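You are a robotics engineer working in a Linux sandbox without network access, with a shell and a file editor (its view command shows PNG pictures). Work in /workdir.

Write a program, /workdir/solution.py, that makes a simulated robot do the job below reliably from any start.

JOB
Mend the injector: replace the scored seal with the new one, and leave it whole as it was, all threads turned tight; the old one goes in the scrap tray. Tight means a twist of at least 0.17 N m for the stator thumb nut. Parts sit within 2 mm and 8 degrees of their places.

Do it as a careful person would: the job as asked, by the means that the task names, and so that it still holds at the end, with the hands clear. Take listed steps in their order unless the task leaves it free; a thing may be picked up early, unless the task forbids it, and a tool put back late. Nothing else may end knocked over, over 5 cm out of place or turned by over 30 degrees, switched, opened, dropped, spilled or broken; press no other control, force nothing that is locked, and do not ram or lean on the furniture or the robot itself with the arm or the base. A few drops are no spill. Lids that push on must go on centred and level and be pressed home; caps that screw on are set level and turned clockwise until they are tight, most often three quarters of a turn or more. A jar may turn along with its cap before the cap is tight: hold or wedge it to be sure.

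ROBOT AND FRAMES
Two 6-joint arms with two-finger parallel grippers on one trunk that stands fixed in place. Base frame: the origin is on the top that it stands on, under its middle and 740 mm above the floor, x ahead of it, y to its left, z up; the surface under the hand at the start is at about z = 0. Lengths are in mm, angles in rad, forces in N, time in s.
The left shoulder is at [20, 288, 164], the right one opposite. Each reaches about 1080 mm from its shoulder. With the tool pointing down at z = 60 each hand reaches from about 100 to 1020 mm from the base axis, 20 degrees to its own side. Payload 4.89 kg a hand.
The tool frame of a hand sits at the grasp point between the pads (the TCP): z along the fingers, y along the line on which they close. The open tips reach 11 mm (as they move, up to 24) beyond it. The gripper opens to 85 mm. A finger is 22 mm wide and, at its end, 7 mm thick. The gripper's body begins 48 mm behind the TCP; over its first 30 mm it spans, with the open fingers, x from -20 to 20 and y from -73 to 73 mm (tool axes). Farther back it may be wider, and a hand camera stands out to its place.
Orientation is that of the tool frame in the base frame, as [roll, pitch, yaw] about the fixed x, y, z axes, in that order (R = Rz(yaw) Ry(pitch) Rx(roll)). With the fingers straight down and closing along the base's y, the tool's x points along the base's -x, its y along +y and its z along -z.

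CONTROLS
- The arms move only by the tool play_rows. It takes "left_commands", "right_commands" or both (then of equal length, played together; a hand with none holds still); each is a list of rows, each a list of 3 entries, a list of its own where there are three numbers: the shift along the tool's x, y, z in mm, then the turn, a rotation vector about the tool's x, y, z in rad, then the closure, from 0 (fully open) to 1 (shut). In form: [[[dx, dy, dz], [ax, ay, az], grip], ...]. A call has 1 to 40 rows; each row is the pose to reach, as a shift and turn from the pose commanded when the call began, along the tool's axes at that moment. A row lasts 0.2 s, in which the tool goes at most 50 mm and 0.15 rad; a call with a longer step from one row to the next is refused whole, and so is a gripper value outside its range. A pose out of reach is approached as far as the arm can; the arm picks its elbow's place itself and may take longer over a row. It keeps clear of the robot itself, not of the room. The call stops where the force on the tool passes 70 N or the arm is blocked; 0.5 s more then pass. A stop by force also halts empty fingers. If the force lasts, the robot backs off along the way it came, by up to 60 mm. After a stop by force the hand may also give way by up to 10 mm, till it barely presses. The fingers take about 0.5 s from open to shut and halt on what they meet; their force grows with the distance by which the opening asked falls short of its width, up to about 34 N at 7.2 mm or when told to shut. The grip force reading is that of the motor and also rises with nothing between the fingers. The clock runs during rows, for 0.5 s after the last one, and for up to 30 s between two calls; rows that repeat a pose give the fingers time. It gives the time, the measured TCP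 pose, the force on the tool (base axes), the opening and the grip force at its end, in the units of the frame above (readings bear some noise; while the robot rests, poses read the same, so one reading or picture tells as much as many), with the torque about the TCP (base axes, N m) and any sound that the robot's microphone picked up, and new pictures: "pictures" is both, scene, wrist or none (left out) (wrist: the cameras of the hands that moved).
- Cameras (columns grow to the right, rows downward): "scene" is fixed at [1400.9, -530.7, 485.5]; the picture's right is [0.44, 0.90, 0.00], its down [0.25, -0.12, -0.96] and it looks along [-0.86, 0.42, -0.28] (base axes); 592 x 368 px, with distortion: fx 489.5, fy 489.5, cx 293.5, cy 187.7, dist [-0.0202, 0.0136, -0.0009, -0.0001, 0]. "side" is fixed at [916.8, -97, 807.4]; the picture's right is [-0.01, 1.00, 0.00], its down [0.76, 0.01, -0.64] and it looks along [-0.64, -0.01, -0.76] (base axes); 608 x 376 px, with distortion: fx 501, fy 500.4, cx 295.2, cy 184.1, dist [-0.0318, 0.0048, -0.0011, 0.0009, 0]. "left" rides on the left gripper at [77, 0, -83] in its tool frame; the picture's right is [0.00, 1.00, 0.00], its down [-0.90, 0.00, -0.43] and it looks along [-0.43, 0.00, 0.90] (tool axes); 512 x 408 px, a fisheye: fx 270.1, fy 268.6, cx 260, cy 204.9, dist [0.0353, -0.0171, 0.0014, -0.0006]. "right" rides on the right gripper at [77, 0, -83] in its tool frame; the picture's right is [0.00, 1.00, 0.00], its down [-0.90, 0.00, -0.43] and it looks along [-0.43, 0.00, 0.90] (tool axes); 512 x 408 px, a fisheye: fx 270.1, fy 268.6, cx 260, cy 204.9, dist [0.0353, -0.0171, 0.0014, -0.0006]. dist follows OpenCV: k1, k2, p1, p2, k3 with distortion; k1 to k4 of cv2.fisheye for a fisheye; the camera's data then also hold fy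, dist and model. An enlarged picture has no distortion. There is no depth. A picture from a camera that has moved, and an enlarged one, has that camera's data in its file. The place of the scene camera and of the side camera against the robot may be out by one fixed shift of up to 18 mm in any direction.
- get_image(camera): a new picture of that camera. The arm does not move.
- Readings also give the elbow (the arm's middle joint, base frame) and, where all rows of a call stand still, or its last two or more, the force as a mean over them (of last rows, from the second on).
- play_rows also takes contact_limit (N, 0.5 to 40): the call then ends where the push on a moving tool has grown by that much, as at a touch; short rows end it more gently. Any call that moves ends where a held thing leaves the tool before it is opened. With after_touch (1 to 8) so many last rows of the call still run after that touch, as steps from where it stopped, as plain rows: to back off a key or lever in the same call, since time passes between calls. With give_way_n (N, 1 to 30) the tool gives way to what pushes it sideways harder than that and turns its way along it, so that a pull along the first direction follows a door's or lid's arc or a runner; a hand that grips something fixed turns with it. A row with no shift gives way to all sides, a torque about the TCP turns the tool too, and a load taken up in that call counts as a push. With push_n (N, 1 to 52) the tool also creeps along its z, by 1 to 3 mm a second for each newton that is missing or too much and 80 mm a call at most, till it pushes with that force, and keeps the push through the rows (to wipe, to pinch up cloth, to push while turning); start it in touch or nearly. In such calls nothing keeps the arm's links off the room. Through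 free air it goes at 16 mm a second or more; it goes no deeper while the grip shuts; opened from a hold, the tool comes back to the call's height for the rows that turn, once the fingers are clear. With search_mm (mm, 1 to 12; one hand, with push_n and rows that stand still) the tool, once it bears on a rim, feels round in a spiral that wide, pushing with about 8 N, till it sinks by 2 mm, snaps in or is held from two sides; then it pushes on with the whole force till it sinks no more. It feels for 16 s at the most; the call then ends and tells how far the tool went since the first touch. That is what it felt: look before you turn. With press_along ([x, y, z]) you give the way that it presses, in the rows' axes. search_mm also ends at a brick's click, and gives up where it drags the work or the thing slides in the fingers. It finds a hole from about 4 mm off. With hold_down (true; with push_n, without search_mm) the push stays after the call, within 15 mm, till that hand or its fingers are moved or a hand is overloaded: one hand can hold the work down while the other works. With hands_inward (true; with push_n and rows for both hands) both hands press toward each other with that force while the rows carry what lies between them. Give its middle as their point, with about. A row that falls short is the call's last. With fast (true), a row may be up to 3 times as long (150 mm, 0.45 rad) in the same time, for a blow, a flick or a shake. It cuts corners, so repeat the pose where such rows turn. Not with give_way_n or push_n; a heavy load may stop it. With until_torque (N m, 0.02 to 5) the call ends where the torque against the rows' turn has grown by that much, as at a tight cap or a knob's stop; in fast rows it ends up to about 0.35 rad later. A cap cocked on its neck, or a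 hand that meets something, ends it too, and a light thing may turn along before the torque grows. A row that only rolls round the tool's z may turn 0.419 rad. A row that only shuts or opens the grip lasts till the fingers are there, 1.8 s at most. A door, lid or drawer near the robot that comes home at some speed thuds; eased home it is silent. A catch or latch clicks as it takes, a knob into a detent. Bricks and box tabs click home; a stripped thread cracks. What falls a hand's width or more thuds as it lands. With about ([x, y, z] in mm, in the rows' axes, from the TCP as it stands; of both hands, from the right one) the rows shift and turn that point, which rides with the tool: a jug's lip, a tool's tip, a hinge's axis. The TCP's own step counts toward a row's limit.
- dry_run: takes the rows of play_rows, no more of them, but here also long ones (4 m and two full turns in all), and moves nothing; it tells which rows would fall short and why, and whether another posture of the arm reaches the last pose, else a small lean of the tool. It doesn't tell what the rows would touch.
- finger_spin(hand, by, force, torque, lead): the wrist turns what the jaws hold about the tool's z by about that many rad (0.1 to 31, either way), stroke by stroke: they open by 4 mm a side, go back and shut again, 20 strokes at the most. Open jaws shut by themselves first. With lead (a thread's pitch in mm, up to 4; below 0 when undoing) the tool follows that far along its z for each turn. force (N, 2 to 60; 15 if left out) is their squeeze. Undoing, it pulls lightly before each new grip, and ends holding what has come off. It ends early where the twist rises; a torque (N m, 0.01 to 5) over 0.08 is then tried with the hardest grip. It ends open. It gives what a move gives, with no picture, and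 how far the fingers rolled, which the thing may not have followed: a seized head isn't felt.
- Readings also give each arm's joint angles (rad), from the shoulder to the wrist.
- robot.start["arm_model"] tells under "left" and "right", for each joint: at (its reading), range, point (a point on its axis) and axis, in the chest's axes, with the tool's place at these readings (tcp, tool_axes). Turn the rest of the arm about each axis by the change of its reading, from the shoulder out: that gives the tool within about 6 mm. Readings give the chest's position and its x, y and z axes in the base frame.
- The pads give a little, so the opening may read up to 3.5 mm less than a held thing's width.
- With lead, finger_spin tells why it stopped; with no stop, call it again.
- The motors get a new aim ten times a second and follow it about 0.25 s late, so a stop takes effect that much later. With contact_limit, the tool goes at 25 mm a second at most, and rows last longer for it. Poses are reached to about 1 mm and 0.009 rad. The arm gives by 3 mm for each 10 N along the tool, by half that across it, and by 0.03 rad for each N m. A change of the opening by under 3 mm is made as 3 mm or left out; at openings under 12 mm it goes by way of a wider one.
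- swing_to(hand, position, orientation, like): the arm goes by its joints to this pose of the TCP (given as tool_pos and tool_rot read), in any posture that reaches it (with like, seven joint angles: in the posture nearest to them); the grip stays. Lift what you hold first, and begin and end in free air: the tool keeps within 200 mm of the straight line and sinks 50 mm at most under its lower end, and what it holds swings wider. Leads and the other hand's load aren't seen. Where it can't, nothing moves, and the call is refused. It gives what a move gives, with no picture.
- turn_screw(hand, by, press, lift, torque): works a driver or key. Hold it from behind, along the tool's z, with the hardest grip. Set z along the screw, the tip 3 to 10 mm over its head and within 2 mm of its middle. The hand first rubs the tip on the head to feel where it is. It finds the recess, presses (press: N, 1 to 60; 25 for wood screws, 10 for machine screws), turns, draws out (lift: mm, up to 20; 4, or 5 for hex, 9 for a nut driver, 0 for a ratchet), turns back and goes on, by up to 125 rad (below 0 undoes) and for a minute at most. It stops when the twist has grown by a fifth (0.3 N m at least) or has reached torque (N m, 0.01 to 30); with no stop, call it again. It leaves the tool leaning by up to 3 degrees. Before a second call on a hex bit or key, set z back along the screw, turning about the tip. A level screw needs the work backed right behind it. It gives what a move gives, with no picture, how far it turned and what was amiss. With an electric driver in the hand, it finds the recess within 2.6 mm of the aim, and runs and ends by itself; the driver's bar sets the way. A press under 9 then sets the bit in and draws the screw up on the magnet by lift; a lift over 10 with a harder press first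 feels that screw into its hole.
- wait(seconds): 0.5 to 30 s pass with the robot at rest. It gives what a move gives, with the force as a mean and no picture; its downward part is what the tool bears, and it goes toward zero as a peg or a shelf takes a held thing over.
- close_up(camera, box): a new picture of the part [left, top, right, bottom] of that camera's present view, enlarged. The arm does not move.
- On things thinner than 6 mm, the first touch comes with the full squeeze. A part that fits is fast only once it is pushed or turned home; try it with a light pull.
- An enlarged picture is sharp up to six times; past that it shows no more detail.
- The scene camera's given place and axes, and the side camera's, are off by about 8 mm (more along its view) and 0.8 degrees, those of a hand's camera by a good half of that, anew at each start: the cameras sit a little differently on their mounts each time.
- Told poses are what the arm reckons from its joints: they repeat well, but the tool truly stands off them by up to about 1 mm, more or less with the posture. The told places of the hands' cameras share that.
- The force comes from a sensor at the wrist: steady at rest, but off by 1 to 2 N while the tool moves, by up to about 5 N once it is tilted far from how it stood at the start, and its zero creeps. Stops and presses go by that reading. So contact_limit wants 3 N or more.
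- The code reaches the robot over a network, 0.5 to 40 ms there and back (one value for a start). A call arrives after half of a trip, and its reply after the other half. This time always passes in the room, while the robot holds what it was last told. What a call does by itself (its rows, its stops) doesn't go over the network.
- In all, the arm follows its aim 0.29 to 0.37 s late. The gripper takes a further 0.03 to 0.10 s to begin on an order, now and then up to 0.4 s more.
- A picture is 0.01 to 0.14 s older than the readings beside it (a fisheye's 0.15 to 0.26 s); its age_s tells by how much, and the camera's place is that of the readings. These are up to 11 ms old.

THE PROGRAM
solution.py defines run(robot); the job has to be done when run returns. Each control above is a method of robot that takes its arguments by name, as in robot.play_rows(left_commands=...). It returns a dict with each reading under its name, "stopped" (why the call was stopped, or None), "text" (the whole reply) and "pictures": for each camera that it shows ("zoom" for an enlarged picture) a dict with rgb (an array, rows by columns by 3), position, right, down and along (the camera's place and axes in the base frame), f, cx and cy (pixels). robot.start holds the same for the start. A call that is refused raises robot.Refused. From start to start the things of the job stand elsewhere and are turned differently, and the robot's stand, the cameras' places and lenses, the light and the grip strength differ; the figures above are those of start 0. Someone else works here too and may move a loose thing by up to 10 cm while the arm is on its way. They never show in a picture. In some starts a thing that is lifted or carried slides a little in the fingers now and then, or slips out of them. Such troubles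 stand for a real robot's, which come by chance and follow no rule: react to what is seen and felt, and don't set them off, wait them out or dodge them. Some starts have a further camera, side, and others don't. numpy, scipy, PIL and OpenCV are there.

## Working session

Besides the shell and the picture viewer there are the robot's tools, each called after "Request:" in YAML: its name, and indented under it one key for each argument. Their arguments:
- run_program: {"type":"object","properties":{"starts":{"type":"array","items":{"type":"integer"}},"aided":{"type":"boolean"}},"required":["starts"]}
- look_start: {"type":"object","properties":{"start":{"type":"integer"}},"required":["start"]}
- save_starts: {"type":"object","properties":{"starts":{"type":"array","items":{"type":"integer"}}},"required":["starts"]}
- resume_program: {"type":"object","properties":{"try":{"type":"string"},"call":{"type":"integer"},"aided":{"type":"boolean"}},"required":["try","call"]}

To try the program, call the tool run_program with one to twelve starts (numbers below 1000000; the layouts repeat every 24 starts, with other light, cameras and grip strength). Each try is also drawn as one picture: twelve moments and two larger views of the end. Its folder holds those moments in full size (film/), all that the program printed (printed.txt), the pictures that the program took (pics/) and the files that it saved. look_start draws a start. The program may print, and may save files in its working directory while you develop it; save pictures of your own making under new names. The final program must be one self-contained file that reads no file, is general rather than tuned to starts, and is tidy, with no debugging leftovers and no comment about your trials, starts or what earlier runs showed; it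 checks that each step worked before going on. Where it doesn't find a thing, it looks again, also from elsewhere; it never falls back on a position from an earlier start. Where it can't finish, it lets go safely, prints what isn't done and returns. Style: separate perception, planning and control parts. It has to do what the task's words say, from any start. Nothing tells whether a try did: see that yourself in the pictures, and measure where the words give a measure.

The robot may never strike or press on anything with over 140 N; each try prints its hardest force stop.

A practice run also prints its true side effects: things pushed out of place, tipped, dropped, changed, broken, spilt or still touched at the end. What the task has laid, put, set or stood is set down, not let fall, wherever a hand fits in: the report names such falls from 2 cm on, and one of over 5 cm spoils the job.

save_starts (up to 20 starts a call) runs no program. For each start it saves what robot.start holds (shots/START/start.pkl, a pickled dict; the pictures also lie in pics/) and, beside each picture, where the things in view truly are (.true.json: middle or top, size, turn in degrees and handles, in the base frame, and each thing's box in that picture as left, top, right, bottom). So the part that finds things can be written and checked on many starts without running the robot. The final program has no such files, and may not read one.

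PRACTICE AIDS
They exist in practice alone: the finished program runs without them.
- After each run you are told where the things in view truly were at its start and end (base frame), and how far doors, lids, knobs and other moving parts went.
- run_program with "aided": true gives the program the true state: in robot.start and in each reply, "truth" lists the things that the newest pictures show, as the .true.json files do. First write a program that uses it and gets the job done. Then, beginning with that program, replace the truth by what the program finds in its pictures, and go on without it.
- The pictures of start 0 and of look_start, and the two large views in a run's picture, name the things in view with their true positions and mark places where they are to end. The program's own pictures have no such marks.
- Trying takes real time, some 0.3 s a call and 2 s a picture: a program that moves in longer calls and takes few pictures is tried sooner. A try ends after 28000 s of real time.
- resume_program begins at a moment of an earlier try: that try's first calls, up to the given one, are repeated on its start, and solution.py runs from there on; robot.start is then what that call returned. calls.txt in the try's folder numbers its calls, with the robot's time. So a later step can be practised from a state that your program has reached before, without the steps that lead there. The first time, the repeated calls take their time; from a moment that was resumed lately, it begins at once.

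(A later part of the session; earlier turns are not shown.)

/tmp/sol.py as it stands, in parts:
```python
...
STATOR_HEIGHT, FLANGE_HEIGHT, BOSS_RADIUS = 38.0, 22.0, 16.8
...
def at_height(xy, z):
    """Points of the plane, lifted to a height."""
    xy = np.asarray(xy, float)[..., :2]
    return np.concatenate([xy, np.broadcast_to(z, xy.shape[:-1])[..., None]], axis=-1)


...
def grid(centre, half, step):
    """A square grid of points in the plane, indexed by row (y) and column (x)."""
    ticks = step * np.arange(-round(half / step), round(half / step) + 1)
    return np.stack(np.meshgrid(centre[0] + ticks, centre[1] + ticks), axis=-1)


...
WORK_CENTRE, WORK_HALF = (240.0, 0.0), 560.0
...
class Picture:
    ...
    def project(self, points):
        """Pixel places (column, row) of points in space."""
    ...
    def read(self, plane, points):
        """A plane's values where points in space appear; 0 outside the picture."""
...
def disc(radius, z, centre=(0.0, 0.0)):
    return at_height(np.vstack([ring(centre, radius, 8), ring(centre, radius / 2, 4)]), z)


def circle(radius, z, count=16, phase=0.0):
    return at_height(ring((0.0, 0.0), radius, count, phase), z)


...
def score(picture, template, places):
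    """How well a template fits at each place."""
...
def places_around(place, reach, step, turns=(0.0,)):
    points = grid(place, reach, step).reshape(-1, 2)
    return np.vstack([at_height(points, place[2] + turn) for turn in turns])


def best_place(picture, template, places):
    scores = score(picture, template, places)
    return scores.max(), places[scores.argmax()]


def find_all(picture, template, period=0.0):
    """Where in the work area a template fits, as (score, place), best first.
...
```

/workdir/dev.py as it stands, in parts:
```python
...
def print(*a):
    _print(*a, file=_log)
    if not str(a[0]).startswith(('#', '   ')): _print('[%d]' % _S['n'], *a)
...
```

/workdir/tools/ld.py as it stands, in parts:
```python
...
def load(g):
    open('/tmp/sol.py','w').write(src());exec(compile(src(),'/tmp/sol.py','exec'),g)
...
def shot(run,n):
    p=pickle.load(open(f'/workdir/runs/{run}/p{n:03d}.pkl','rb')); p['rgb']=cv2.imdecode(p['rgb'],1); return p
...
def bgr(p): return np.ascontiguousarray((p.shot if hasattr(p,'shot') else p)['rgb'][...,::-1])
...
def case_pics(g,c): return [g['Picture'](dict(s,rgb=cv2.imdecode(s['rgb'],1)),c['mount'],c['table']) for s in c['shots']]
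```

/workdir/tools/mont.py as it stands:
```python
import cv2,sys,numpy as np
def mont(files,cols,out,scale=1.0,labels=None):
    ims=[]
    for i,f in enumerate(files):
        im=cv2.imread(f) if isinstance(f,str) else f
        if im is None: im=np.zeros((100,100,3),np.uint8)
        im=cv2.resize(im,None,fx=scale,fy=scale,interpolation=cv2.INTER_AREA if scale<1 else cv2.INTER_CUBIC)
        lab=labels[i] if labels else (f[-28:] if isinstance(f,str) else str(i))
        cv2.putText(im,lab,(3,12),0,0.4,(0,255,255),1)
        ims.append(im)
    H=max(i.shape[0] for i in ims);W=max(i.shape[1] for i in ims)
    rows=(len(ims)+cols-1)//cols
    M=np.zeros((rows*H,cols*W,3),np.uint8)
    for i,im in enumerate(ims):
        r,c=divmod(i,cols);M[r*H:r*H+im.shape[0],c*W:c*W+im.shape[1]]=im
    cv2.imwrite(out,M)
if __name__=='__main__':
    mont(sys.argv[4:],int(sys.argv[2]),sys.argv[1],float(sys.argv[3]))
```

```bash
cd /workdir && cat src/d_planning.py; cat tools/ld.py; cat tools/build.sh
```

```text
# ======================================================================================
# Planning
# ======================================================================================

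AMPLE = 25.0        # more clearance than this is no better
CRUISE = 180.0      # height of the TCP at which any load passes over the injector
ARM_MARGIN = 12.0   # what the robot itself keeps between its links

# half holds a box's three half sizes, or a cylinder's radius and half length
Solid = namedtuple("Solid", "name centre axes half rounding")


def block(name, place, centre, half, rounding, tip=0.0):
    """A box with rounded edges, given in a thing's frame and tipped about its x axis."""
    axes = turned(place[2]) @ Rotation.from_rotvec([tip, 0, 0]).as_matrix()
    return Solid(name, placed(centre, place), axes, half, rounding)


def capsule(name, start, end, radius):
    along = np.subtract(end, start, dtype=float)
    axes = np.linalg.svd(along[:, None])[0]
    return Solid(name, np.add(start, end) / 2, axes, (np.linalg.norm(along) / 2, 0, 0), radius)


def post(name, place, radius, top):
    """An upright cylinder on the table."""
    return Solid(name, at_height(place, 0.0), np.eye(3), (radius - 2, top - 2), 2.0)


MAST = [post("mast", (0, 0), 54, 48), capsule("mast", (0, 0, 40), (0, 0, 70), 40),
        capsule("mast", (0, 0, 115), (-162, 0, 850), 20),
        block("bracket", (0, 0, 0), (-17, 0, 107), (78, 10, 0), 15)]


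def leaflet_solids(place, margin=14.0):
    (x, y), (ridge, top) = LEAFLET_HALF, LEAFLET_RIDGE
    sheet = (x, np.hypot(ridge + y, top) / 2, 0)
    props = (0.65 * x, 0.42 * top, 0)
    slope = np.arctan2(top, ridge + y)
    return [block("leaflet", place, (0, (ridge - y) / 2, top / 2), sheet, margin, slope),
            block("leaflet", place, (0, 0, 3 - margin), (x, y, 0), margin),
            block("leaflet", place, (0, 0.55 * y, 0.38 * top), props, margin, 1.95)]


def bench_solids(injector, tray, leaflet):
    solids = list(MAST)
    if injector is not None:
        solids += [block("injector", injector, (0, 0, 0), (*JIG_HALF, JIG_TOP - 1), 1),
                   post("injector", injector, BODY_RADIUS, BODY_TOP),
                   post("injector", injector, SEAL_RADIUS, ROTOR_TOP)]
        solids += [post("injector", stud, STUD_RADIUS, STUD_TOP)
                   for stud in placed(at_height(STUDS, 0.0), injector)]
    if tray is not None:
        x, y = np.subtract(TRAY_HALF, 3)
        solids.append(block("tray", tray, (0, 0, 0), (x, y, TRAY_FLOOR - 1), 1.5))
        for way in (-1, 1):
            solids += [block("tray", tray, (way * x, 0, 0), (0, y, TRAY_TOP - 3), 4),
                       block("tray", tray, (0, way * y, 0), (x, 0, TRAY_TOP - 3), 4)]
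    if leaflet is not None:
        solids += leaflet_solids(leaflet)
    return solids


def arm_solids(side, pose):
    posture = Posture(side, pose)
    tcp, fingers = posture.tcp[0], posture.axes[0, :, 2]
    links = [(a[0], b[0], r) for a, b, r in posture.links]
    links.append((tcp - 30 * fingers, tcp - 85 * fingers, 88))
    return [capsule("arm", a, b, r + ARM_MARGIN) for a, b, r in links]


class Space:
    """The room that one arm has among solids, with its fingers at an opening and a load."""

    def __init__(self, side, solids, opening=FULL_OPENING, load=()):
        self.side, self.solids, self.opening, self.load = side, solids, opening, load

    def without(self, *names):
        solids = [solid for solid in self.solids if solid.name not in names]
        return Space(self.side, solids, self.opening, self.load)

    def distance(self, points):
        """How far points are from the nearest solid."""
        nearest = np.full(np.shape(points)[:-1], np.inf)
        for solid in self.solids:
            local = np.abs((points - solid.centre) @ solid.axes)
            if len(solid.half) == 2:
                local = np.stack([np.hypot(local[..., 0], local[..., 1]), local[..., 2]], axis=-1)
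            beyond = np.maximum(local - solid.half, 0)
            gap = np.sqrt(np.einsum("...i,...i->...", beyond, beyond)) - solid.rounding
            nearest = np.minimum(nearest, gap)
        return nearest

    def clearance(self, poses):
        """The least gap to anything at each pose; below zero where the arm can't stand."""
        poses = np.asarray(poses, float)
        posture = Posture(self.side, poses.reshape(-1, 5))
        arm, arm_radii, link = posture.arm_balls()
        hand, hand_radii = posture.hand_balls(self.opening, self.load)
        centres = np.concatenate([arm, hand], axis=1)
        radii = np.concatenate([arm_radii, hand_radii])
        link = np.concatenate([link, [8], np.full(len(hand_radii) - 1, 9)])

        lifted = (link > 1) & (link < 9)
        gaps = [(centres[:, lifted, 2] - radii[lifted]).min(axis=1) - 5,
                2 * AMPLE + 500 * (ROLL_LIMIT - np.abs(posture.roll))]
        gaps.append((self.distance(centres[:, link > 0]) - radii[link > 0]).min(axis=1))
        for outer, inner in ((link > 4, link < 3), (link > 7, link == 4)):
            apart = np.linalg.norm(centres[:, outer, None] - centres[:, None, inner], axis=-1)
            gaps.append((apart - radii[outer, None] - radii[inner]).min(axis=(1, 2)) - ARM_MARGIN)
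        return np.where(posture.reachable, np.min(gaps, axis=0), -100.0).reshape(poses.shape[:-1])

    def shaft(self, poses, top=CRUISE):
        """The least clearance on the way straight down to each pose."""
        poses = np.asarray(poses, float)
        return self.clearance(np.linspace(poses, raised(poses, top), 5)).min(axis=0)


def raised(poses, height):
    """The poses, no lower than a height."""
    poses = np.array(poses, float)
    poses[..., 2] = np.maximum(poses[..., 2], height)
    return poses


def rolled(side, point, count=21):
    """Poses at a point, fingers down, over the wrist's whole range."""
    yaws = middle_yaw(side, point) + np.linspace(-ROLL_LIMIT, ROLL_LIMIT, count)
    return np.array([[*point, yaw, 0.0] for yaw in yaws])


def swing(side, *stances):
    """The poses on the way through some stances."""
    poses = []
    for start, end in zip(stances, stances[1:]):
        count = int(np.abs(np.subtract(end, start)).max() / 0.08) + 2
        poses += [pose_of(side, stance) for stance in np.linspace(start, end, count)[1:]]
    return np.array(poses)


def parking_paths(space, pose):
    """Ways for an idle arm to stand tall at various headings, the least movement first."""
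    now = Posture(space.side, pose).stance[0]
    least = min(space.clearance(pose), 8.0) - 0.5
    for shift, upper in itertools.product(sorted(0.25 * np.arange(-8, 9), key=abs), (1.8, now[1])):
        tall = np.array([now[0], upper, min(1.05, upper - 0.55), np.clip(now[3], -2.5, 2.5), 0.0])
        if -1.3 < -SIDES[space.side] * (now[0] + shift) < 1.9:
            path = swing(space.side, now, tall, tall + [shift, 0, 0, 0, 0])
            if space.clearance(path).min() >= least:
                yield path


def ranked(poses, rooms, yaw, merits=0.0):
    """The poses that have room, those with most room and merit and least turn from a yaw first."""
    merits = merits + np.minimum(rooms, AMPLE) - np.abs(poses[:, 3] - yaw)
    return [poses[index] for index in np.argsort(-merits) if rooms[index] >= 0]


def densify(corners, shift=20.0, turn=0.2):
    """Poses along straight lines from the first corner, left out, to the last."""
    poses = []
    for start, end in zip(corners, corners[1:]):
        step = np.subtract(end, start)
        count = np.ceil(max(np.linalg.norm(step[:3]) / shift, np.linalg.norm(step[3:]) / turn))
        poses += list(np.linspace(start, end, int(count) + 1)[1:])
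    return np.array(poses or [corners[-1]])


def paths(space, start, goal):
    """Free ways from pose to pose, as lists of corners: up, across and down; plain ones first."""
    middle = (start + goal) / 2
    detours = [None, *ring(middle, 100, 8), *ring(middle, 220, 8)]
    at_start, at_goal = space.clearance([start, goal])
    for wanted in (15.0, 6.0, 0.0):
        for detour, height in itertools.product(detours, (CRUISE, 260.0, 350.0, 440.0)):
            first, last = raised([start, goal], height)
            if detour is None:
                crossings = [[], [np.r_[first[:3], last[3:]]], [np.r_[last[:3], first[3:]]]]
            else:
                twists = Posture(space.side, [first, last]).stance[:, 3]
                yaws = middle_yaw(space.side, detour) + twists
                crossings = [[np.r_[detour, height, yaw, 0.0] for yaw in yaws]]
            for crossing in crossings:
                corners = [first, *crossing, last, goal]
                rooms = space.clearance(densify([start] + corners))
                ramp = 2.0 * np.arange(len(rooms)) - 4
                least = np.minimum(wanted, np.minimum(at_start + ramp, at_goal + ramp[::-1]))
                if np.all(rooms >= least):
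                    yield corners


def survey_path(side, pose, veer=0.0):
    """The way to a wide view of the work area that moves only the forearm and the wrist."""
    now = Posture(side, pose).stance[0]
    heading, upper = now[:2]
    rise = (700 - ARM_BASE[side][2] - UPPER_ARM * np.sin(upper)) / FOREARM
    high = np.array([heading, upper, min(np.arcsin(min(rise, 1)), upper - 0.5), *now[3:]])
    away = pose_of(side, [*high[:4], 0.0])[:2] - WORK_CENTRE
    twist = np.clip(wrap(np.arctan2(away[1], away[0]) + veer - heading - np.pi), -2.8, 2.8)
    lean = np.clip(np.arctan2(np.linalg.norm(away) + 100, 700) - 0.26, 0.0, 0.6)
    return swing(side, now, high, [*high[:3], twist, lean])


def viewing_poses(space, target, yaw, height=CRUISE, setbacks=(45.0, 20.0, 0.0), name=""):
    """Poses from which the camera has a free view down on the named target, best first."""
    poses, merits = [], []
    for rank, setback in enumerate(setbacks):
        turn = np.vstack([rolled(space.side, [*target[:2], height]), [*target[:2], height, yaw, 0]])
        turn[:, :2] -= setback * bearing(turn[:, 3])
        poses.append(turn)
        merits.append(-2.0 * rank - 5 * np.abs(turn[:, 3] - yaw))
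    poses, merits = np.vstack(poses), np.concatenate(merits)
    eyes = poses[:, :3] + tool_axes(poses) @ CAMERA_OFFSET
    sight = space.without(name).distance(np.linspace(eyes, target, 12)[:-1]).min(axis=0)
    return ranked(poses, np.minimum(space.clearance(poses), 15), yaw,
                  merits + np.minimum(sight, AMPLE))


def stroke_range(space, point):
    """The longest free range of yaw at a point, as (lowest, highest), or None."""
    poses = rolled(space.side, point, 41)
    runs, count = ndimage.label(space.clearance(poses) >= 0)
    if not count:
        return None
    yaws = poses[runs == np.bincount(runs)[1:].argmax() + 1, 3]
    return (yaws[0], yaws[-1]) if len(yaws) > 7 else None


# ---- Grips

EASY_LEAN = 0.6     # a hand that leans more comes low over the table


def righting(kind, pose, axis):
    """The lean that brings a gripped part nearest to upright, and the quarter turns then left."""
    if abs(axis @ tool_axes(pose)[:, 1]) < 0.7:
        tip = np.arctan2(axis[:2] @ bearing(pose[3]), axis[2])
        for turns in (0, 1, -1, 2):
            lean = pose[4] + wrap(turns * TURN / 4 - tip)
            if -1.09 - kind.rests[abs(turns)] / 100 <= lean <= EASY_LEAN:
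                return lean, abs(turns)
    return 0.0, 1


class Grip:
    """How a part sits in the hand, and how the hand has to lean to set it down."""

    def __init__(self, kind, pose, lie):
        axes = tool_axes(pose)
        self.offset, self.axis = (lie.centre - pose[:3]) @ axes, lie.axis @ axes
        self.twist = lie.angle - pose[3]
        lean, self.quarters = righting(kind, pose, lie.axis)
        self.lean = lean if abs(lean) > 0.04 else 0.0
        self.rest = kind.rests[self.quarters]
        self.level = not (self.quarters or self.lean)
        size = min(kind.radius, 12.0)
        self.load = [(*(self.offset + (size - kind.centre) * self.axis + [*xy, 0.0]), size)
                     for xy in ring((0, 0), kind.radius - size, 8)]

    def lie(self, pose):
        axes = tool_axes(pose)
        return Lie(pose[:3] + axes @ self.offset, pose[3] + self.twist, axes @ self.axis)

    def pose(self, place, foot, yaw):
        pose = np.array([*place[:2], foot + self.rest, yaw, self.lean])
        pose[:3] -= tool_axes(pose) @ self.offset
        return pose

    def poses(self, side, place, foot, period):
        """The poses that bring the part to a place, or turned from it by periods (0: anyhow)."""
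        middle = middle_yaw(side, place)
        if period:
            yaws = middle + wrap(place[2] - self.twist + np.arange(0, TURN - 0.1, period) - middle)
        else:
            yaws = rolled(side, [*place[:2], foot])[:, 3]
        return np.array([self.pose(place, foot, yaw) for yaw in yaws])


def grip_poses(side, kind, place, foot):
    """The usual grips on an upright part: in line with a stud, if they have to be."""
    if not kind.shift:
        return rolled(side, [*place[:2], foot + kind.hold])
    middle = middle_yaw(side, place)
    return np.array([[*(place[:2] + kind.shift * bearing(stud_angle(place, index))),
                      foot + kind.hold, middle + wrap(stud_angle(place, index) + flip - middle), 0]
                     for index in range(3) for flip in (0.0, np.pi)])


def odd_grips(side, kind, lie, by_ends=False):
    """The poses in which a part that lies anyhow can be gripped, and the merit of each."""
    centre, _, axis = lie
    middle, heading = middle_yaw(side, centre), np.arctan2(axis[1], axis[0])
    yaws = middle + wrap(heading + np.arange(36) * TURN / 36 - middle)
    poses, merits = [], []
    for yaw, depth, aside in itertools.product(yaws, (7.0, 4.5, 2.5, 0.0), (0, -2.5, 2.5, -5, 5)):
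        askew = abs(axis[:2] @ bearing(yaw + TURN / 4))
        askew = np.sqrt(max(1 - askew ** 2, 0.0)) if by_ends else askew
        tip = np.arctan2(axis[:2] @ bearing(yaw), axis[2])
        leans = [tip] if abs(tip) < EASY_LEAN else []
        for lean in leans + ([] if kind is STATOR else [-0.5, -0.25, 0.0, 0.25, 0.5]):
            pose = np.array([*centre, yaw, lean])
            pose[:3] -= tool_axes(pose) @ [aside, 0.0, FINGER_REACH - depth]
            tips = pose[2] - FINGER_REACH * np.cos(lean) - PAD_HALF_WIDTH * abs(np.sin(lean))
            if askew < 0.35 and tips > 0.8:
                set_down, quarters = righting(kind, pose, axis)
                poses.append(pose)
                merits.append(1.5 * depth - 0.5 * abs(aside) - 30 * askew - 30 * quarters
                              - 5 * abs(set_down) - 40 * max(-1.1 - set_down, 0))
    return np.reshape(poses, (-1, 5)), np.array(merits)


def tray_spots(tray):
    """The spots at which a seal may be laid in the tray, the best first."""
    return placed([(x, 0, 0) for x in (0, -22, 22)], tray)


def job_room(space, injector, tray, loose):
    """For each stage of the job, the clearance that an arm would have for it.

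    loose holds the kind and the place of each part that is to be picked off the table.
    """
    side, there = space.side, space.without("injector", "bracket")
    nuts = placed(at_height(STUDS, NUT_FOOT + NUT.hold), injector)
    strokes = [rolled(side, nut, 13) for nut in nuts]
    scrap = [rolled(side, spot, 13)
             for spot in at_height(tray_spots(tray), TRAY_FLOOR + OLD_SEAL.hold)]
    return np.array([np.percentile(there.clearance(strokes), 15, axis=1).min(),
                     there.shaft(grip_poses(side, OLD_SEAL, injector, ROTOR_TOP)).max(),
                     space.without("tray").shaft(scrap).max(),
                     *(space.shaft(grip_poses(side, *part, 0.0)).max() for part in loose)])


def share_work(poses, solids, room_for, workers=SIDES):
    """Which arm works and how the other gets out of its way: (side, parking path), or None.

    room_for tells from a Space the clearances that the work needs.
    """
    options = []
    for side in workers:
        idle = other_side(side)
        for path in parking_paths(Space(idle, solids + arm_solids(side, poses[side])), poses[idle]):
            rooms = room_for(Space(side, solids + arm_solids(idle, path[-1]), NEW_SEAL.gape))
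            rooms = np.minimum(rooms, 2 * AMPLE)
            merit = min(rooms.min(), AMPLE) + 0.3 * rooms.mean() - 0.1 * len(path)
            options.append((merit - 100 * np.sum(rooms < 0), side, path))
    return max(options, key=lambda option: option[0])[1:] if options else None


class Table:
    """Where the table has been seen to be bare."""

    STEP = 10

    def __init__(self, pictures):
        self.area = grid(WORK_CENTRE, WORK_HALF, self.STEP)
        bare = ndimage.binary_closing(bare_table(pictures, self.area))
        self.margins = self.STEP * ndimage.distance_transform_edt(bare)

    def margin(self, points):
        """How far the bare table reaches round each of some points."""
        cells = (np.asarray(points)[..., :2] - self.area[0, 0]) / self.STEP
        return ndimage.map_coordinates(self.margins, [cells[..., 1], cells[..., 0]], order=1)

    def strike_out(self, point):
        self.margins = np.minimum(self.margins, np.linalg.norm(self.area - point[:2], axis=-1))

    def free_spots(self, space, kind, near):
        """Spots for a part, those first that are near a place and have room all round."""
        spots = self.area[::2, ::2].reshape(-1, 2)
        margins = self.margin(spots) - kind.radius
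        costs = np.linalg.norm(spots - near[:2], axis=1) - np.minimum(margins, 60)
        chosen = [index for index in np.argsort(costs) if margins[index] > 15][:400]
        if not chosen:
            return []
        poses = np.array([rolled(space.side, [*spots[index], kind.hold], 6) for index in chosen])
        rooms = np.minimum(space.clearance(poses), space.clearance(raised(poses, CRUISE)))
        costs = costs[chosen] - 4 * np.minimum(rooms.min(axis=1), 40)
        return [spots[chosen[index]] for index in np.argsort(costs) if rooms[index].max() >= 5]

    def landings(self, space, grip, spots, foot, yaw):
        """Yields poses that set a gripped part down, spot by spot.

        A hand that leans far stays over bare table, and a part that isn't upright yet is left
        so that the next grip can turn it further.
        """
        for spot in spots:
            poses, middle = grip.poses(space.side, spot, foot, 0.0), middle_yaw(space.side, spot)
            rooms = space.shaft(poses)
            if abs(grip.lean) > EASY_LEAN and not foot:
                behind = np.multiply.outer((120, TOOL_LENGTH), tool_axes(poses)[..., 2])
                rooms = np.minimum(rooms, self.margin(poses[:, :3] - behind).min(axis=0) - 45)
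            if grip.quarters and not foot:
                x, y, _ = (tool_axes(poses) @ grip.axis).T
                again = [[*spot[:2], grip.rest + 18, middle + turn, 0.5]
                         for turn in wrap(np.arctan2(y, x) - middle)]
                rooms = np.minimum(rooms, space.shaft(again) - 10)
            yield from ranked(poses, rooms, yaw if grip.level else middle)[:2]


import pickle,glob,json,numpy as np,sys
sys.path.insert(0,'/workdir/tools')
def survey(s):
    return pickle.load(open(f'/workdir/data/survey{s}.pkl','rb'))
def src():
    return ''.join(open(f).read() for f in sorted(glob.glob('/workdir/src/*.py')))
def load(g):
    open('/tmp/sol.py','w').write(src());exec(compile(src(),'/tmp/sol.py','exec'),g)
np.set_printoptions(precision=2,suppress=True,linewidth=170)
from mont import mont
import cv2,re
def shot(run,n):
    p=pickle.load(open(f'/workdir/runs/{run}/p{n:03d}.pkl','rb')); p['rgb']=cv2.imdecode(p['rgb'],1); return p
import os
def log(run): return open(f'/workdir/runs/{run}/'+('log.txt' if os.path.exists(f'/workdir/runs/{run}/log.txt') else 'printed.txt')).read().split('\n')
def nums(s): return [float(x) for x in re.findall(r'-?\d+\.?\d*(?:e-?\d+)?',s)]
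def mount_of(run):
    l=[l for l in log(run) if l.startswith('   calibrate')]; return np.array(nums(l[-1])[:6]) if l else np.zeros(6)
def shots(run,pat):
    "(n, following measure lines) of pictures whose stack matches"
    L=log(run); out=[]
    for i,l in enumerate(L):
        m=re.match(r'#(\d+) (close_up|get_image) (.*)',l)
        if m:
            ms=[]; j=i+1
            while j<len(L) and L[j].startswith('   '): ms.append(L[j]); j+=1
            if re.search(pat,l+' '.join(ms)): out.append((int(m.group(1)),ms))
    return out
def table_of(g,run,side=None):
    "table colour of the working hand's camera, from the survey"
    L=log(run); hand=[l for l in L if 'jaws<calibrate_camera' in l][0].split()[2]
    ns=[n for n,_ in shots(run,'wide_view<survey')]
    return g['Picture'](shot(run,ns[0] if hand=='l' else ns[1])).table
def pic(g,run,n):
    return g['Picture'](shot(run,n),mount_of(run),table_of(g,run))
def bgr(p): return np.ascontiguousarray((p.shot if hasattr(p,'shot') else p)['rgb'][...,::-1])
def cases(): return pickle.load(open('/workdir/data/cases.pkl','rb'))
def case_pics(g,c): return [g['Picture'](dict(s,rgb=cv2.imdecode(s['rgb'],1)),c['mount'],c['table']) for s in c['shots']]
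#!/bin/bash
# tools/build.sh [extra.py]: concatenates src into solution.py
cd /workdir; cat src/*.py $1 > solution.py; python3 -c "import ast;ast.parse(open('solution.py').read())"; wc -l solution.py
```

```bash
cd /workdir && cat > /tmp/sw.py <<'E'
import sys; sys.path.insert(0,'/workdir/tools')
from ld import *
load(globals())
C=pickle.load(open('data/stator_wide.pkl','rb'))
tiles=[]
seen={}
for c in C:
    seen[c['run']]=seen.get(c['run'],0)+1
    if seen[c['run']]>2: continue
    p=case_pics(globals(),c)[0]
    area=grid(c['xy'],80,1.0)
    im=p.read(p.shot['rgb'],at_height(area,22.0))
    im=np.ascontiguousarray(im[...,::-1])
    cv2.putText(im,c['run'][-2:]+':'+str(c['n']),(2,12),0,0.4,(0,0,255))
    tiles.append(im)
print(seen)
while len(tiles)%8: tiles.append(tiles[0]*0)
cv2.imwrite('/tmp/sw.png',np.vstack([np.hstack(tiles[i:i+8]) for i in range(0,len(tiles),8)]))
E
python3 /tmp/sw.py
```

```text
{'020_start26': 2, '020_start37': 2, '020_start39': 2, '020_start41': 2, '020_start42': 2, '021_start32': 2, '021_start37': 2, '021_start39': 8, '021_start41': 3, '021_start42': 8, '021_start45': 2, '021_start46': 5, '021_start47': 2, '026_start39': 4, '026_start42': 8, '026_start48': 2, '026_start49': 2, '026_start50': 2, '026_start51': 2, '026_start52': 2, '026_start53': 20, '026_start54': 2, '026_start55': 2, '026_start56': 2}
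```

View /tmp/sw.png

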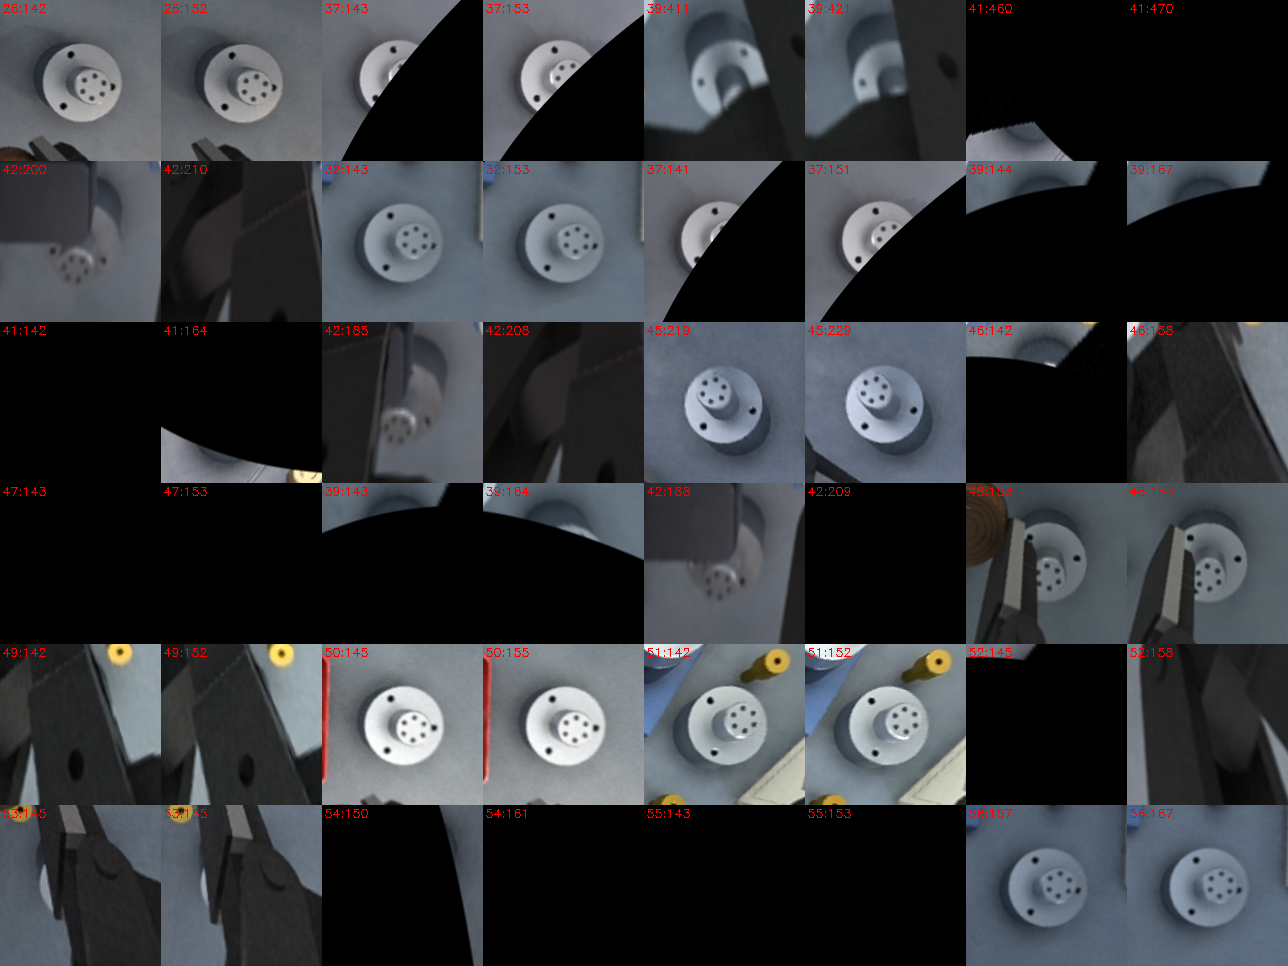

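```bash
cd /workdir && cat > /tmp/sw2.py <<'E'
import sys; sys.path.insert(0,'/workdir/tools')
from ld import *
load(globals())
C=pickle.load(open('data/stator_wide.pkl','rb'))
def add(p):
    L=p.planes['light']
    hat=cv2.morphologyEx(L,cv2.MORPH_TOPHAT,np.ones((71,71)))
    p.planes['pale']=((hat>0.17)&(np.abs(p.planes['warm']-0.1)<0.15)).astype(np.float32)
    p.planes['pit']=(cv2.morphologyEx(L,cv2.MORPH_BLACKHAT,np.ones((7,7)))>0.1).astype(np.float32)
LOOK=[("pale",disc(32,FLANGE_HEIGHT),0.3),("pale",circle(34,FLANGE_HEIGHT),0.7),("pale",circle(48,FLANGE_HEIGHT),-1.0)]
tiles=[]
for c in C:
    p=case_pics(globals(),c)[0]; add(p)
    if p.position[2]<380: continue
    hits=find_all(p,LOOK)[:4]
    print(c['run'],c['n'],c['xy'][:2].round(),' | '.join('%.2f %s'%(f,pl[:2].round()) for f,pl in hits))
    im=bgr(p).copy(); im[...,1]=np.where(p.planes['pale']>0,255,im[...,1])
    for f,pl in hits:
        if f>0.4:
            u=p.project(at_height(pl,22.)).astype(int); cv2.putText(im,'%.2f'%f,tuple(u),0,0.7,(0,0,255),2)
    cv2.putText(im,c['run'][-2:]+':'+str(c['n']),(2,20),0,0.7,(0,255,255),2)
    tiles.append(cv2.resize(im,None,fx=.55,fy=.55,interpolation=cv2.INTER_AREA))
tiles=tiles[:25]
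while len(tiles)%5: tiles.append(tiles[0]*0)
cv2.imwrite('/tmp/sw.png',np.vstack([np.hstack(tiles[i:i+5]) for i in range(0,len(tiles),5)]))
E
python3 /tmp/sw2.py
```

```text
Traceback (most recent call last):
  File "/tmp/sw2.py", line 16, in <module>
    print(c['run'],c['n'],c['xy'][:2].round(),' | '.join('%.2f %s'%(f,pl[:2].round()) for f,pl in hits))
                          ^^^^^^^^^^^^^^^^^
AttributeError: 'list' object has no attribute 'round'. Did you mean: 'count'?
```

View /tmp/sw.png

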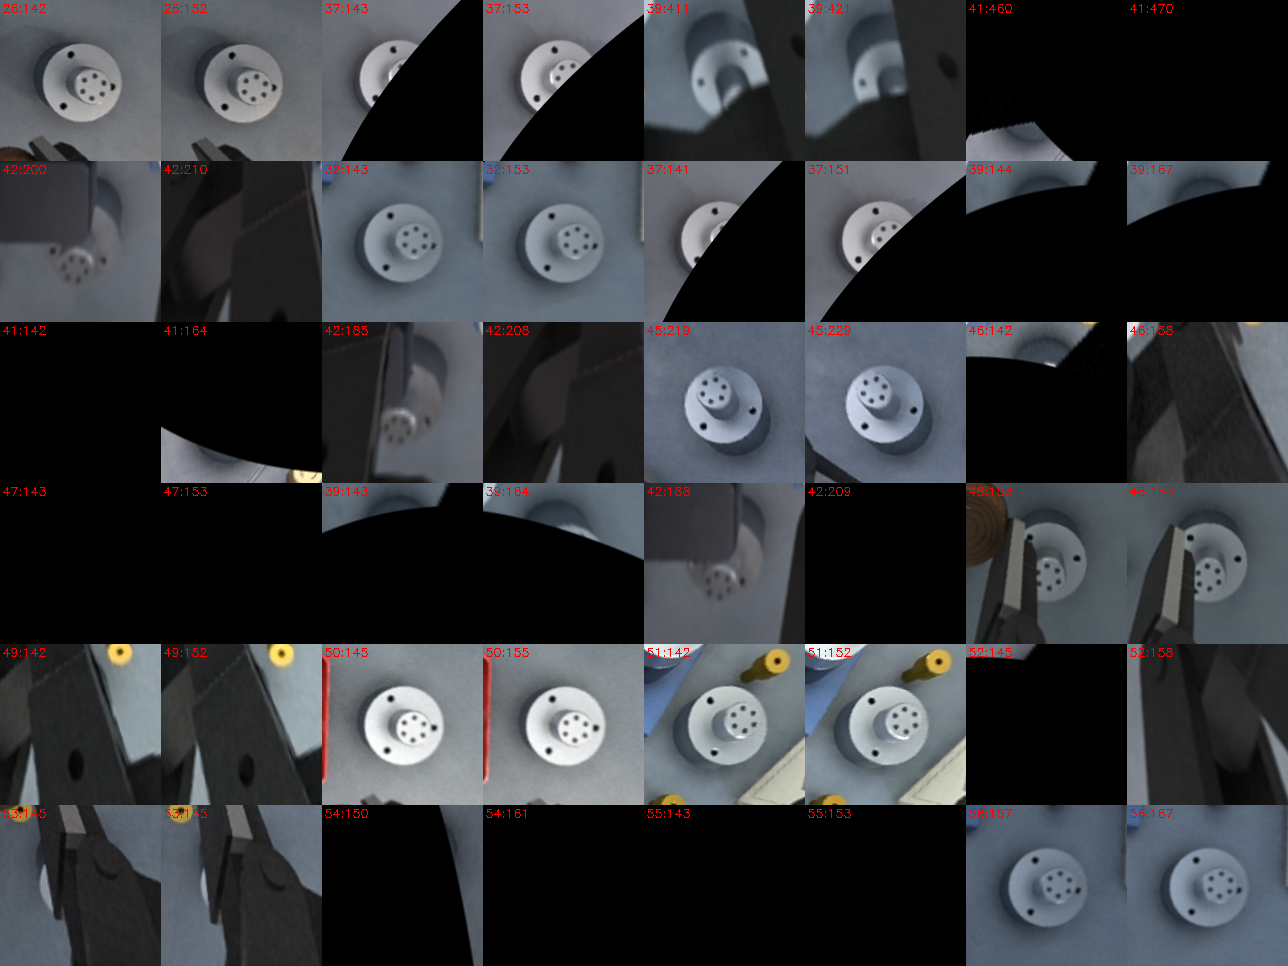

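```bash
cd /workdir && sed -i "s/c\['xy'\]\[:2\].round()/np.round(c['xy'][:2])/" /tmp/sw2.py && python3 /tmp/sw2.py
```

```text
021_start42 230 [ 40. 157.] 0.74 [533.  26.] | 0.54 [ 85. -84.] | 0.49 [217. -95.] | 0.47 [-347. -531.]
021_start42 234 [ 40. 157.] 0.65 [  24. -288.] | 0.64 [-149. -572.] | 0.60 [ 202. -105.] | 0.60 [ 77. -96.]
021_start42 239 [ 40. 157.] 0.81 [159.  43.] | 0.66 [ 447. -564.] | 0.60 [ 81. -96.] | 0.57 [541. 469.]
021_start42 243 [ 40. 157.] 0.07 [ 636. -538.] | 0.00 [ 587. -529.] | 0.00 [ 555. -529.] | 0.00 [ 559. -529.]
026_start39 196 [258. 200.] 0.81 [263. 197.] | 0.54 [-50. 445.] | 0.53 [ 33. 574.] | 0.48 [ 37. 472.]
026_start42 240 [ 41. 160.] 0.19 [ 826. -175.] | 0.19 [ 826. -166.] | 0.18 [ 823. -169.] | 0.18 [ 823. -172.]
026_start42 296 [ 41. 160.] 0.00 [ 731. -161.] | 0.00 [ 763. -161.] | 0.00 [ 759. -161.] | 0.00 [ 755. -161.]
026_start42 353 [ 41. 160.] 0.69 [-196.  535.] | 0.62 [253.   6.] | 0.62 [ 37. 425.] | 0.57 [ 93. -81.]
026_start42 402 [ 41. 160.] 0.71 [157. -87.] | 0.60 [253.  31.] | 0.55 [  63. -491.] | 0.49 [ 634. -170.]
026_start42 430 [ 41. 160.] 0.84 [155.  31.] | 0.71 [ 160. -102.] | 0.67 [257.  16.] | 0.65 [  58. -532.]
026_start53 253 [631.  66.] 0.61 [477. 387.] | 0.57 [ 302. -374.] | 0.56 [415. -22.] | 0.53 [ 227. -315.]
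026_start53 257 [631.  66.] 1.00 [632.  66.] | 0.71 [430.  -9.] | 0.60 [ 437. -118.] | 0.48 [  95. -219.]
026_start53 262 [631.  66.] 0.25 [-51. 581.] | 0.19 [-346.  511.] | 0.15 [-347.  574.] | 0.15 [-347.  574.]
026_start53 266 [631.  66.] 1.00 [633.  66.] | 0.53 [815. -89.] | 0.51 [ 425. -154.] | 0.47 [638. 199.]
026_start53 270 [631.  66.] 1.00 [633.  66.] | 0.70 [567.  -1.] | 0.59 [243.   9.] | 0.52 [-310.  341.]
026_start53 275 [631.  66.] 0.95 [625.  66.] | 0.68 [436. -12.] | 0.56 [ 470. -112.] | 0.40 [-155.  385.]
026_start53 278 [631.  66.] 0.57 [437. -17.] | 0.50 [780. -23.] | 0.47 [463. 460.] | 0.46 [ 532. -325.]
026_start53 282 [631.  66.] 0.98 [627.  66.] | 0.58 [262.  27.] | 0.54 [-44. 434.] | 0.48 [-324.  -99.]
026_start53 287 [631.  66.] 0.96 [630.  71.] | 0.71 [440. -17.] | 0.58 [625. 574.] | 0.44 [192. 431.]
026_start53 291 [631.  66.] 0.66 [ 101. -122.] | 0.62 [409. 514.] | 0.52 [428. -15.] | 0.45 [ 151. -468.]
026_start53 295 [631.  66.] 0.08 [-342. -526.] | 0.08 [-345. -524.] | 0.06 [-345. -518.] | 0.06 [-345. -516.]
026_start53 330 [631.  66.] 0.73 [628.  69.] | 0.67 [  94. -106.] | 0.62 [ 810. -116.] | 0.58 [-238.  331.]
026_start53 334 [631.  66.] 0.80 [627.  62.] | 0.60 [428. -15.] | 0.51 [592. 335.] | 0.47 [ 596. -278.]
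026_start53 338 [631.  66.] 0.00 [-189. -581.] | 0.00 [-185. -581.] | 0.00 [-181. -581.] | 0.00 [-177. -581.]
026_start53 352 [631.  66.] 0.55 [  78. -171.] | 0.54 [ 452. -110.] | 0.54 [431. -28.] | 0.50 [190. 378.]
026_start53 356 [631.  66.] 0.59 [  15. -136.] | 0.57 [416.  -2.] | 0.54 [-85. -10.] | 0.46 [496. 373.]
026_start53 360 [631.  66.] 0.67 [395.   5.] | 0.59 [112. 460.] | 0.54 [-235.  340.] | 0.54 [ 535. -321.]
026_start53 396 [631.  66.] 0.62 [ 530. -352.] | 0.60 [ 403. -142.] | 0.53 [-103.   -9.] | 0.50 [-229.  -18.]
```

View /tmp/sw.png

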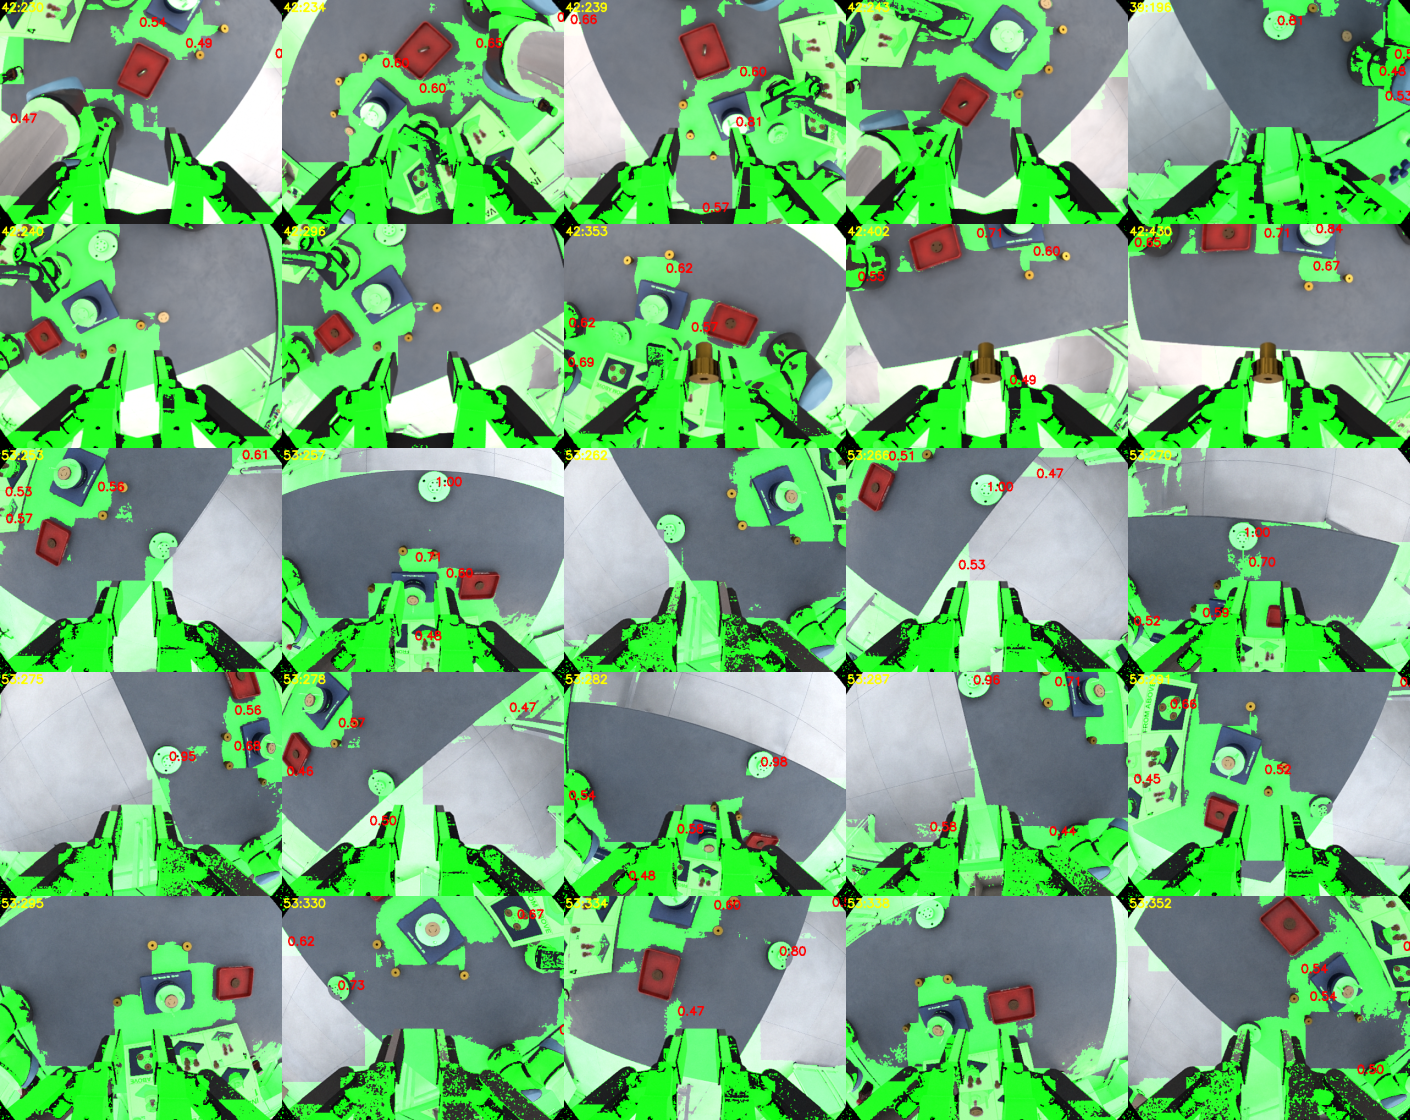

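```bash
cd /workdir && cat > /tmp/sw3.py <<'E'
import sys,time; sys.path.insert(0,'/workdir/tools')
from ld import *
load(globals())
C=pickle.load(open('data/stator_wide.pkl','rb'))
def add(p):
    L=p.planes['light']
    p.planes['relief']=np.clip(25*(L-cv2.GaussianBlur(L,(0,0),3)),-1,1)
LOOK=[("relief",circle(36,22,24),0.35),("relief",circle(42,22,24),-0.35),("relief",circle(10.5,38,24),-0.15),("relief",circle(2,38,4),0.15)]
def dense(p,T):
    area=grid(WORK_CENTRE,WORK_HALF,4)
    s=score(p,T,at_height(area.reshape(-1,2),0.)).reshape(area.shape[:2])
    pk=(s==ndimage.maximum_filter(s,9))&(s>0.08)
    out=[]
    for seed in area[pk][np.argsort(-s[pk])][:30]:
        out.append(best_place(p,T,places_around([*seed,0],6,1.5)))
    return sorted(out,key=lambda h:-h[0])
for c in C:
    p=case_pics(globals(),c)[0]; add(p)
    t=time.time(); hits=dense(p,LOOK); t=time.time()-t
    tr=[f for f,pl in hits if np.linalg.norm(pl[:2]-c['xy'][:2])<12]
    fa=[(f,pl) for f,pl in hits if np.linalg.norm(pl[:2]-c['xy'][:2])>=12][:2]
    u=p.project(at_height(c['xy'],22.))
    print(c['run'],c['n'],int(p.position[2]),u.round(),'T %.2f'%max(tr+[0]),' | '.join('%.2f %s'%(f,pl[:2].round()) for f,pl in fa),'%.1f'%t)
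E
python3 /tmp/sw3.py | awk '($3>380)||($0 !~ /T 0.00/)'
```

```text
020_start26 142 262 [158. 212.] T 0.82 0.42 [508. 326.] | 0.40 [271. 232.] 0.5
020_start26 152 262 [148. 209.] T 0.81 0.36 [ 321. -129.] | 0.35 [334. 234.] 0.4
020_start37 143 262 [377. -10.] T 0.36 0.43 [-161.   54.] | 0.41 [-102. -226.] 0.4
020_start37 153 263 [379.   2.] T 0.43 0.40 [-156.   68.] | 0.39 [ 12. -10.] 0.4
020_start42 200 259 [463. 279.] T 0.41 0.46 [154.  68.] | 0.42 [637. -18.] 0.4
021_start32 143 264 [ 91. 119.] T 0.80 0.41 [252. 274.] | 0.35 [664. 546.] 0.4
021_start32 153 264 [ 87. 106.] T 0.81 0.38 [ 86. 478.] | 0.35 [126. 466.] 0.4
021_start37 141 262 [377. -10.] T 0.35 0.42 [-168.   28.] | 0.41 [ 13. -10.] 0.4
021_start37 151 264 [382.   1.] T 0.44 0.45 [-158.   70.] | 0.39 [-190.   85.] 0.4
021_start39 219 267 [364. 350.] T 0.28 0.44 [164.  18.] | 0.43 [ 19. -14.] 0.4
021_start42 208 260 [358. 345.] T 0.38 0.49 [162. -62.] | 0.39 [170.  61.] 0.4
021_start42 230 420 [276. -93.] T 0.00 0.40 [-318. -314.] | 0.40 [178. -18.] 0.4
021_start42 234 419 [197. 280.] T 0.00 0.39 [-118. -136.] | 0.38 [   0. -382.] 0.4
021_start42 239 419 [391. 245.] T 0.77 0.47 [-130.   54.] | 0.43 [158.  36.] 0.4
021_start42 243 419 [258. -43.] T 0.00 0.40 [-52.  24.] | 0.36 [-122. -136.] 0.4
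021_start45 219 261 [414. 243.] T 0.86 0.43 [ 266. -146.] | 0.38 [ 54. 110.] 0.4
021_start45 229 261 [405. 253.] T 0.87 0.43 [ 266. -146.] | 0.39 [-42.   4.] 0.4
021_start46 214 259 [452. 289.] T 0.68 0.45 [134.  34.] | 0.39 [134.  70.] 0.4
026_start39 173 266 [361. 347.] T 0.30 0.42 [ 18. -14.] | 0.38 [164.  58.] 0.4
026_start39 196 427 [276.  44.] T 0.87 0.36 [623. 486.] | 0.34 [588. 532.] 0.4
026_start42 188 259 [460. 282.] T 0.33 0.42 [182.  12.] | 0.38 [158.  56.] 0.4
026_start42 240 421 [188.  41.] T 0.86 0.44 [-140.  -54.] | 0.40 [450. 120.] 0.5
026_start42 296 419 [198.  13.] T 0.66 0.42 [ 412. -250.] | 0.39 [-148.  -40.] 0.4
026_start42 353 418 [100. 202.] T 0.72 0.40 [-122.  194.] | 0.39 [-26. -38.] 0.4
026_start42 402 418 [362. -80.] T 0.00 0.40 [ 490. -194.] | 0.37 [ 498. -260.] 0.4
026_start42 430 418 [410. -41.] T 0.00 0.44 [ 540. -186.] | 0.35 [ 578. -142.] 0.4
026_start48 153 260 [177. 263.] T 0.71 0.47 [ 342. -140.] | 0.38 [428. -68.] 0.6
026_start48 163 260 [165. 255.] T 0.68 0.39 [-34. -92.] | 0.38 [ 342. -136.] 0.5
026_start50 145 267 [164. 194.] T 0.78 0.47 [569. 434.] | 0.39 [256. 222.] 0.5
026_start50 155 268 [156. 189.] T 0.79 0.35 [348. 234.] | 0.34 [106. 562.] 0.4
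026_start51 142 267 [ 98. 226.] T 0.88 0.47 [190. -58.] | 0.40 [260. 174.] 0.4
026_start51 152 267 [ 94. 225.] T 0.87 0.42 [192. -56.] | 0.39 [42. 28.] 0.4
026_start53 145 250 [183. 327.] T 0.34 0.42 [326. -42.] | 0.41 [456. -84.] 0.4
026_start53 253 410 [297. 179.] T 0.65 0.35 [318. -36.] | 0.33 [ 712. -186.] 0.4
026_start53 257 410 [277.  70.] T 0.87 0.43 [314. -82.] | 0.38 [ 482. -220.] 0.4
026_start53 262 410 [193. 147.] T 0.67 0.41 [430. 270.] | 0.41 [330. -67.] 0.5
026_start53 266 410 [255.  75.] T 0.86 0.39 [ 482. -218.] | 0.36 [ 484. -242.] 0.4
026_start53 270 410 [209. 161.] T 0.86 0.35 [ 326. -112.] | 0.34 [342. -14.] 0.4
026_start53 275 411 [304. 161.] T 0.86 0.41 [578. 258.] | 0.37 [526. 408.] 0.4
026_start53 278 410 [179. 204.] T 0.82 0.39 [335. -78.] | 0.38 [772.  98.] 0.4
026_start53 282 409 [359. 169.] T 0.86 0.40 [352. -38.] | 0.37 [157.   2.] 0.4
026_start53 287 410 [232.  18.] T 0.70 0.41 [325. -70.] | 0.35 [290. 534.] 0.4
026_start53 291 410 [351. 247.] T 0.49 0.52 [ 102. -120.] | 0.48 [614. -22.] 0.4
026_start53 295 410 [318. -31.] T 0.00 0.43 [ 192. -142.] | 0.38 [-210. -334.] 0.4
026_start53 330 411 [100. 168.] T 0.49 0.38 [298. 284.] | 0.36 [  96. -108.] 0.4
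026_start53 334 410 [395. 109.] T 0.55 0.43 [ 744. -502.] | 0.40 [ 794. -214.] 0.5
026_start53 338 410 [151.  31.] T 0.69 0.43 [322. -57.] | 0.39 [ 170. -206.] 0.4
026_start53 352 410 [219. 252.] T 0.42 0.39 [328. -52.] | 0.38 [483. 118.] 0.4
026_start53 356 410 [428. 246.] T 0.43 0.43 [ 124. -470.] | 0.40 [   2. -218.] 0.4
026_start53 360 410 [ 260. -109.] T 0.00 0.61 [ 100. -112.] | 0.43 [  58. -114.] 0.4
026_start53 396 410 [ 81. 239.] T 0.34 0.49 [118. -98.] | 0.39 [234. 254.] 0.5
026_start56 157 273 [ 94. 117.] T 0.82 0.42 [256. 278.] | 0.36 [374. 314.] 0.4
026_start56 167 274 [ 92. 107.] T 0.81 0.40 [186. 370.] | 0.37 [498. 340.] 0.4
```

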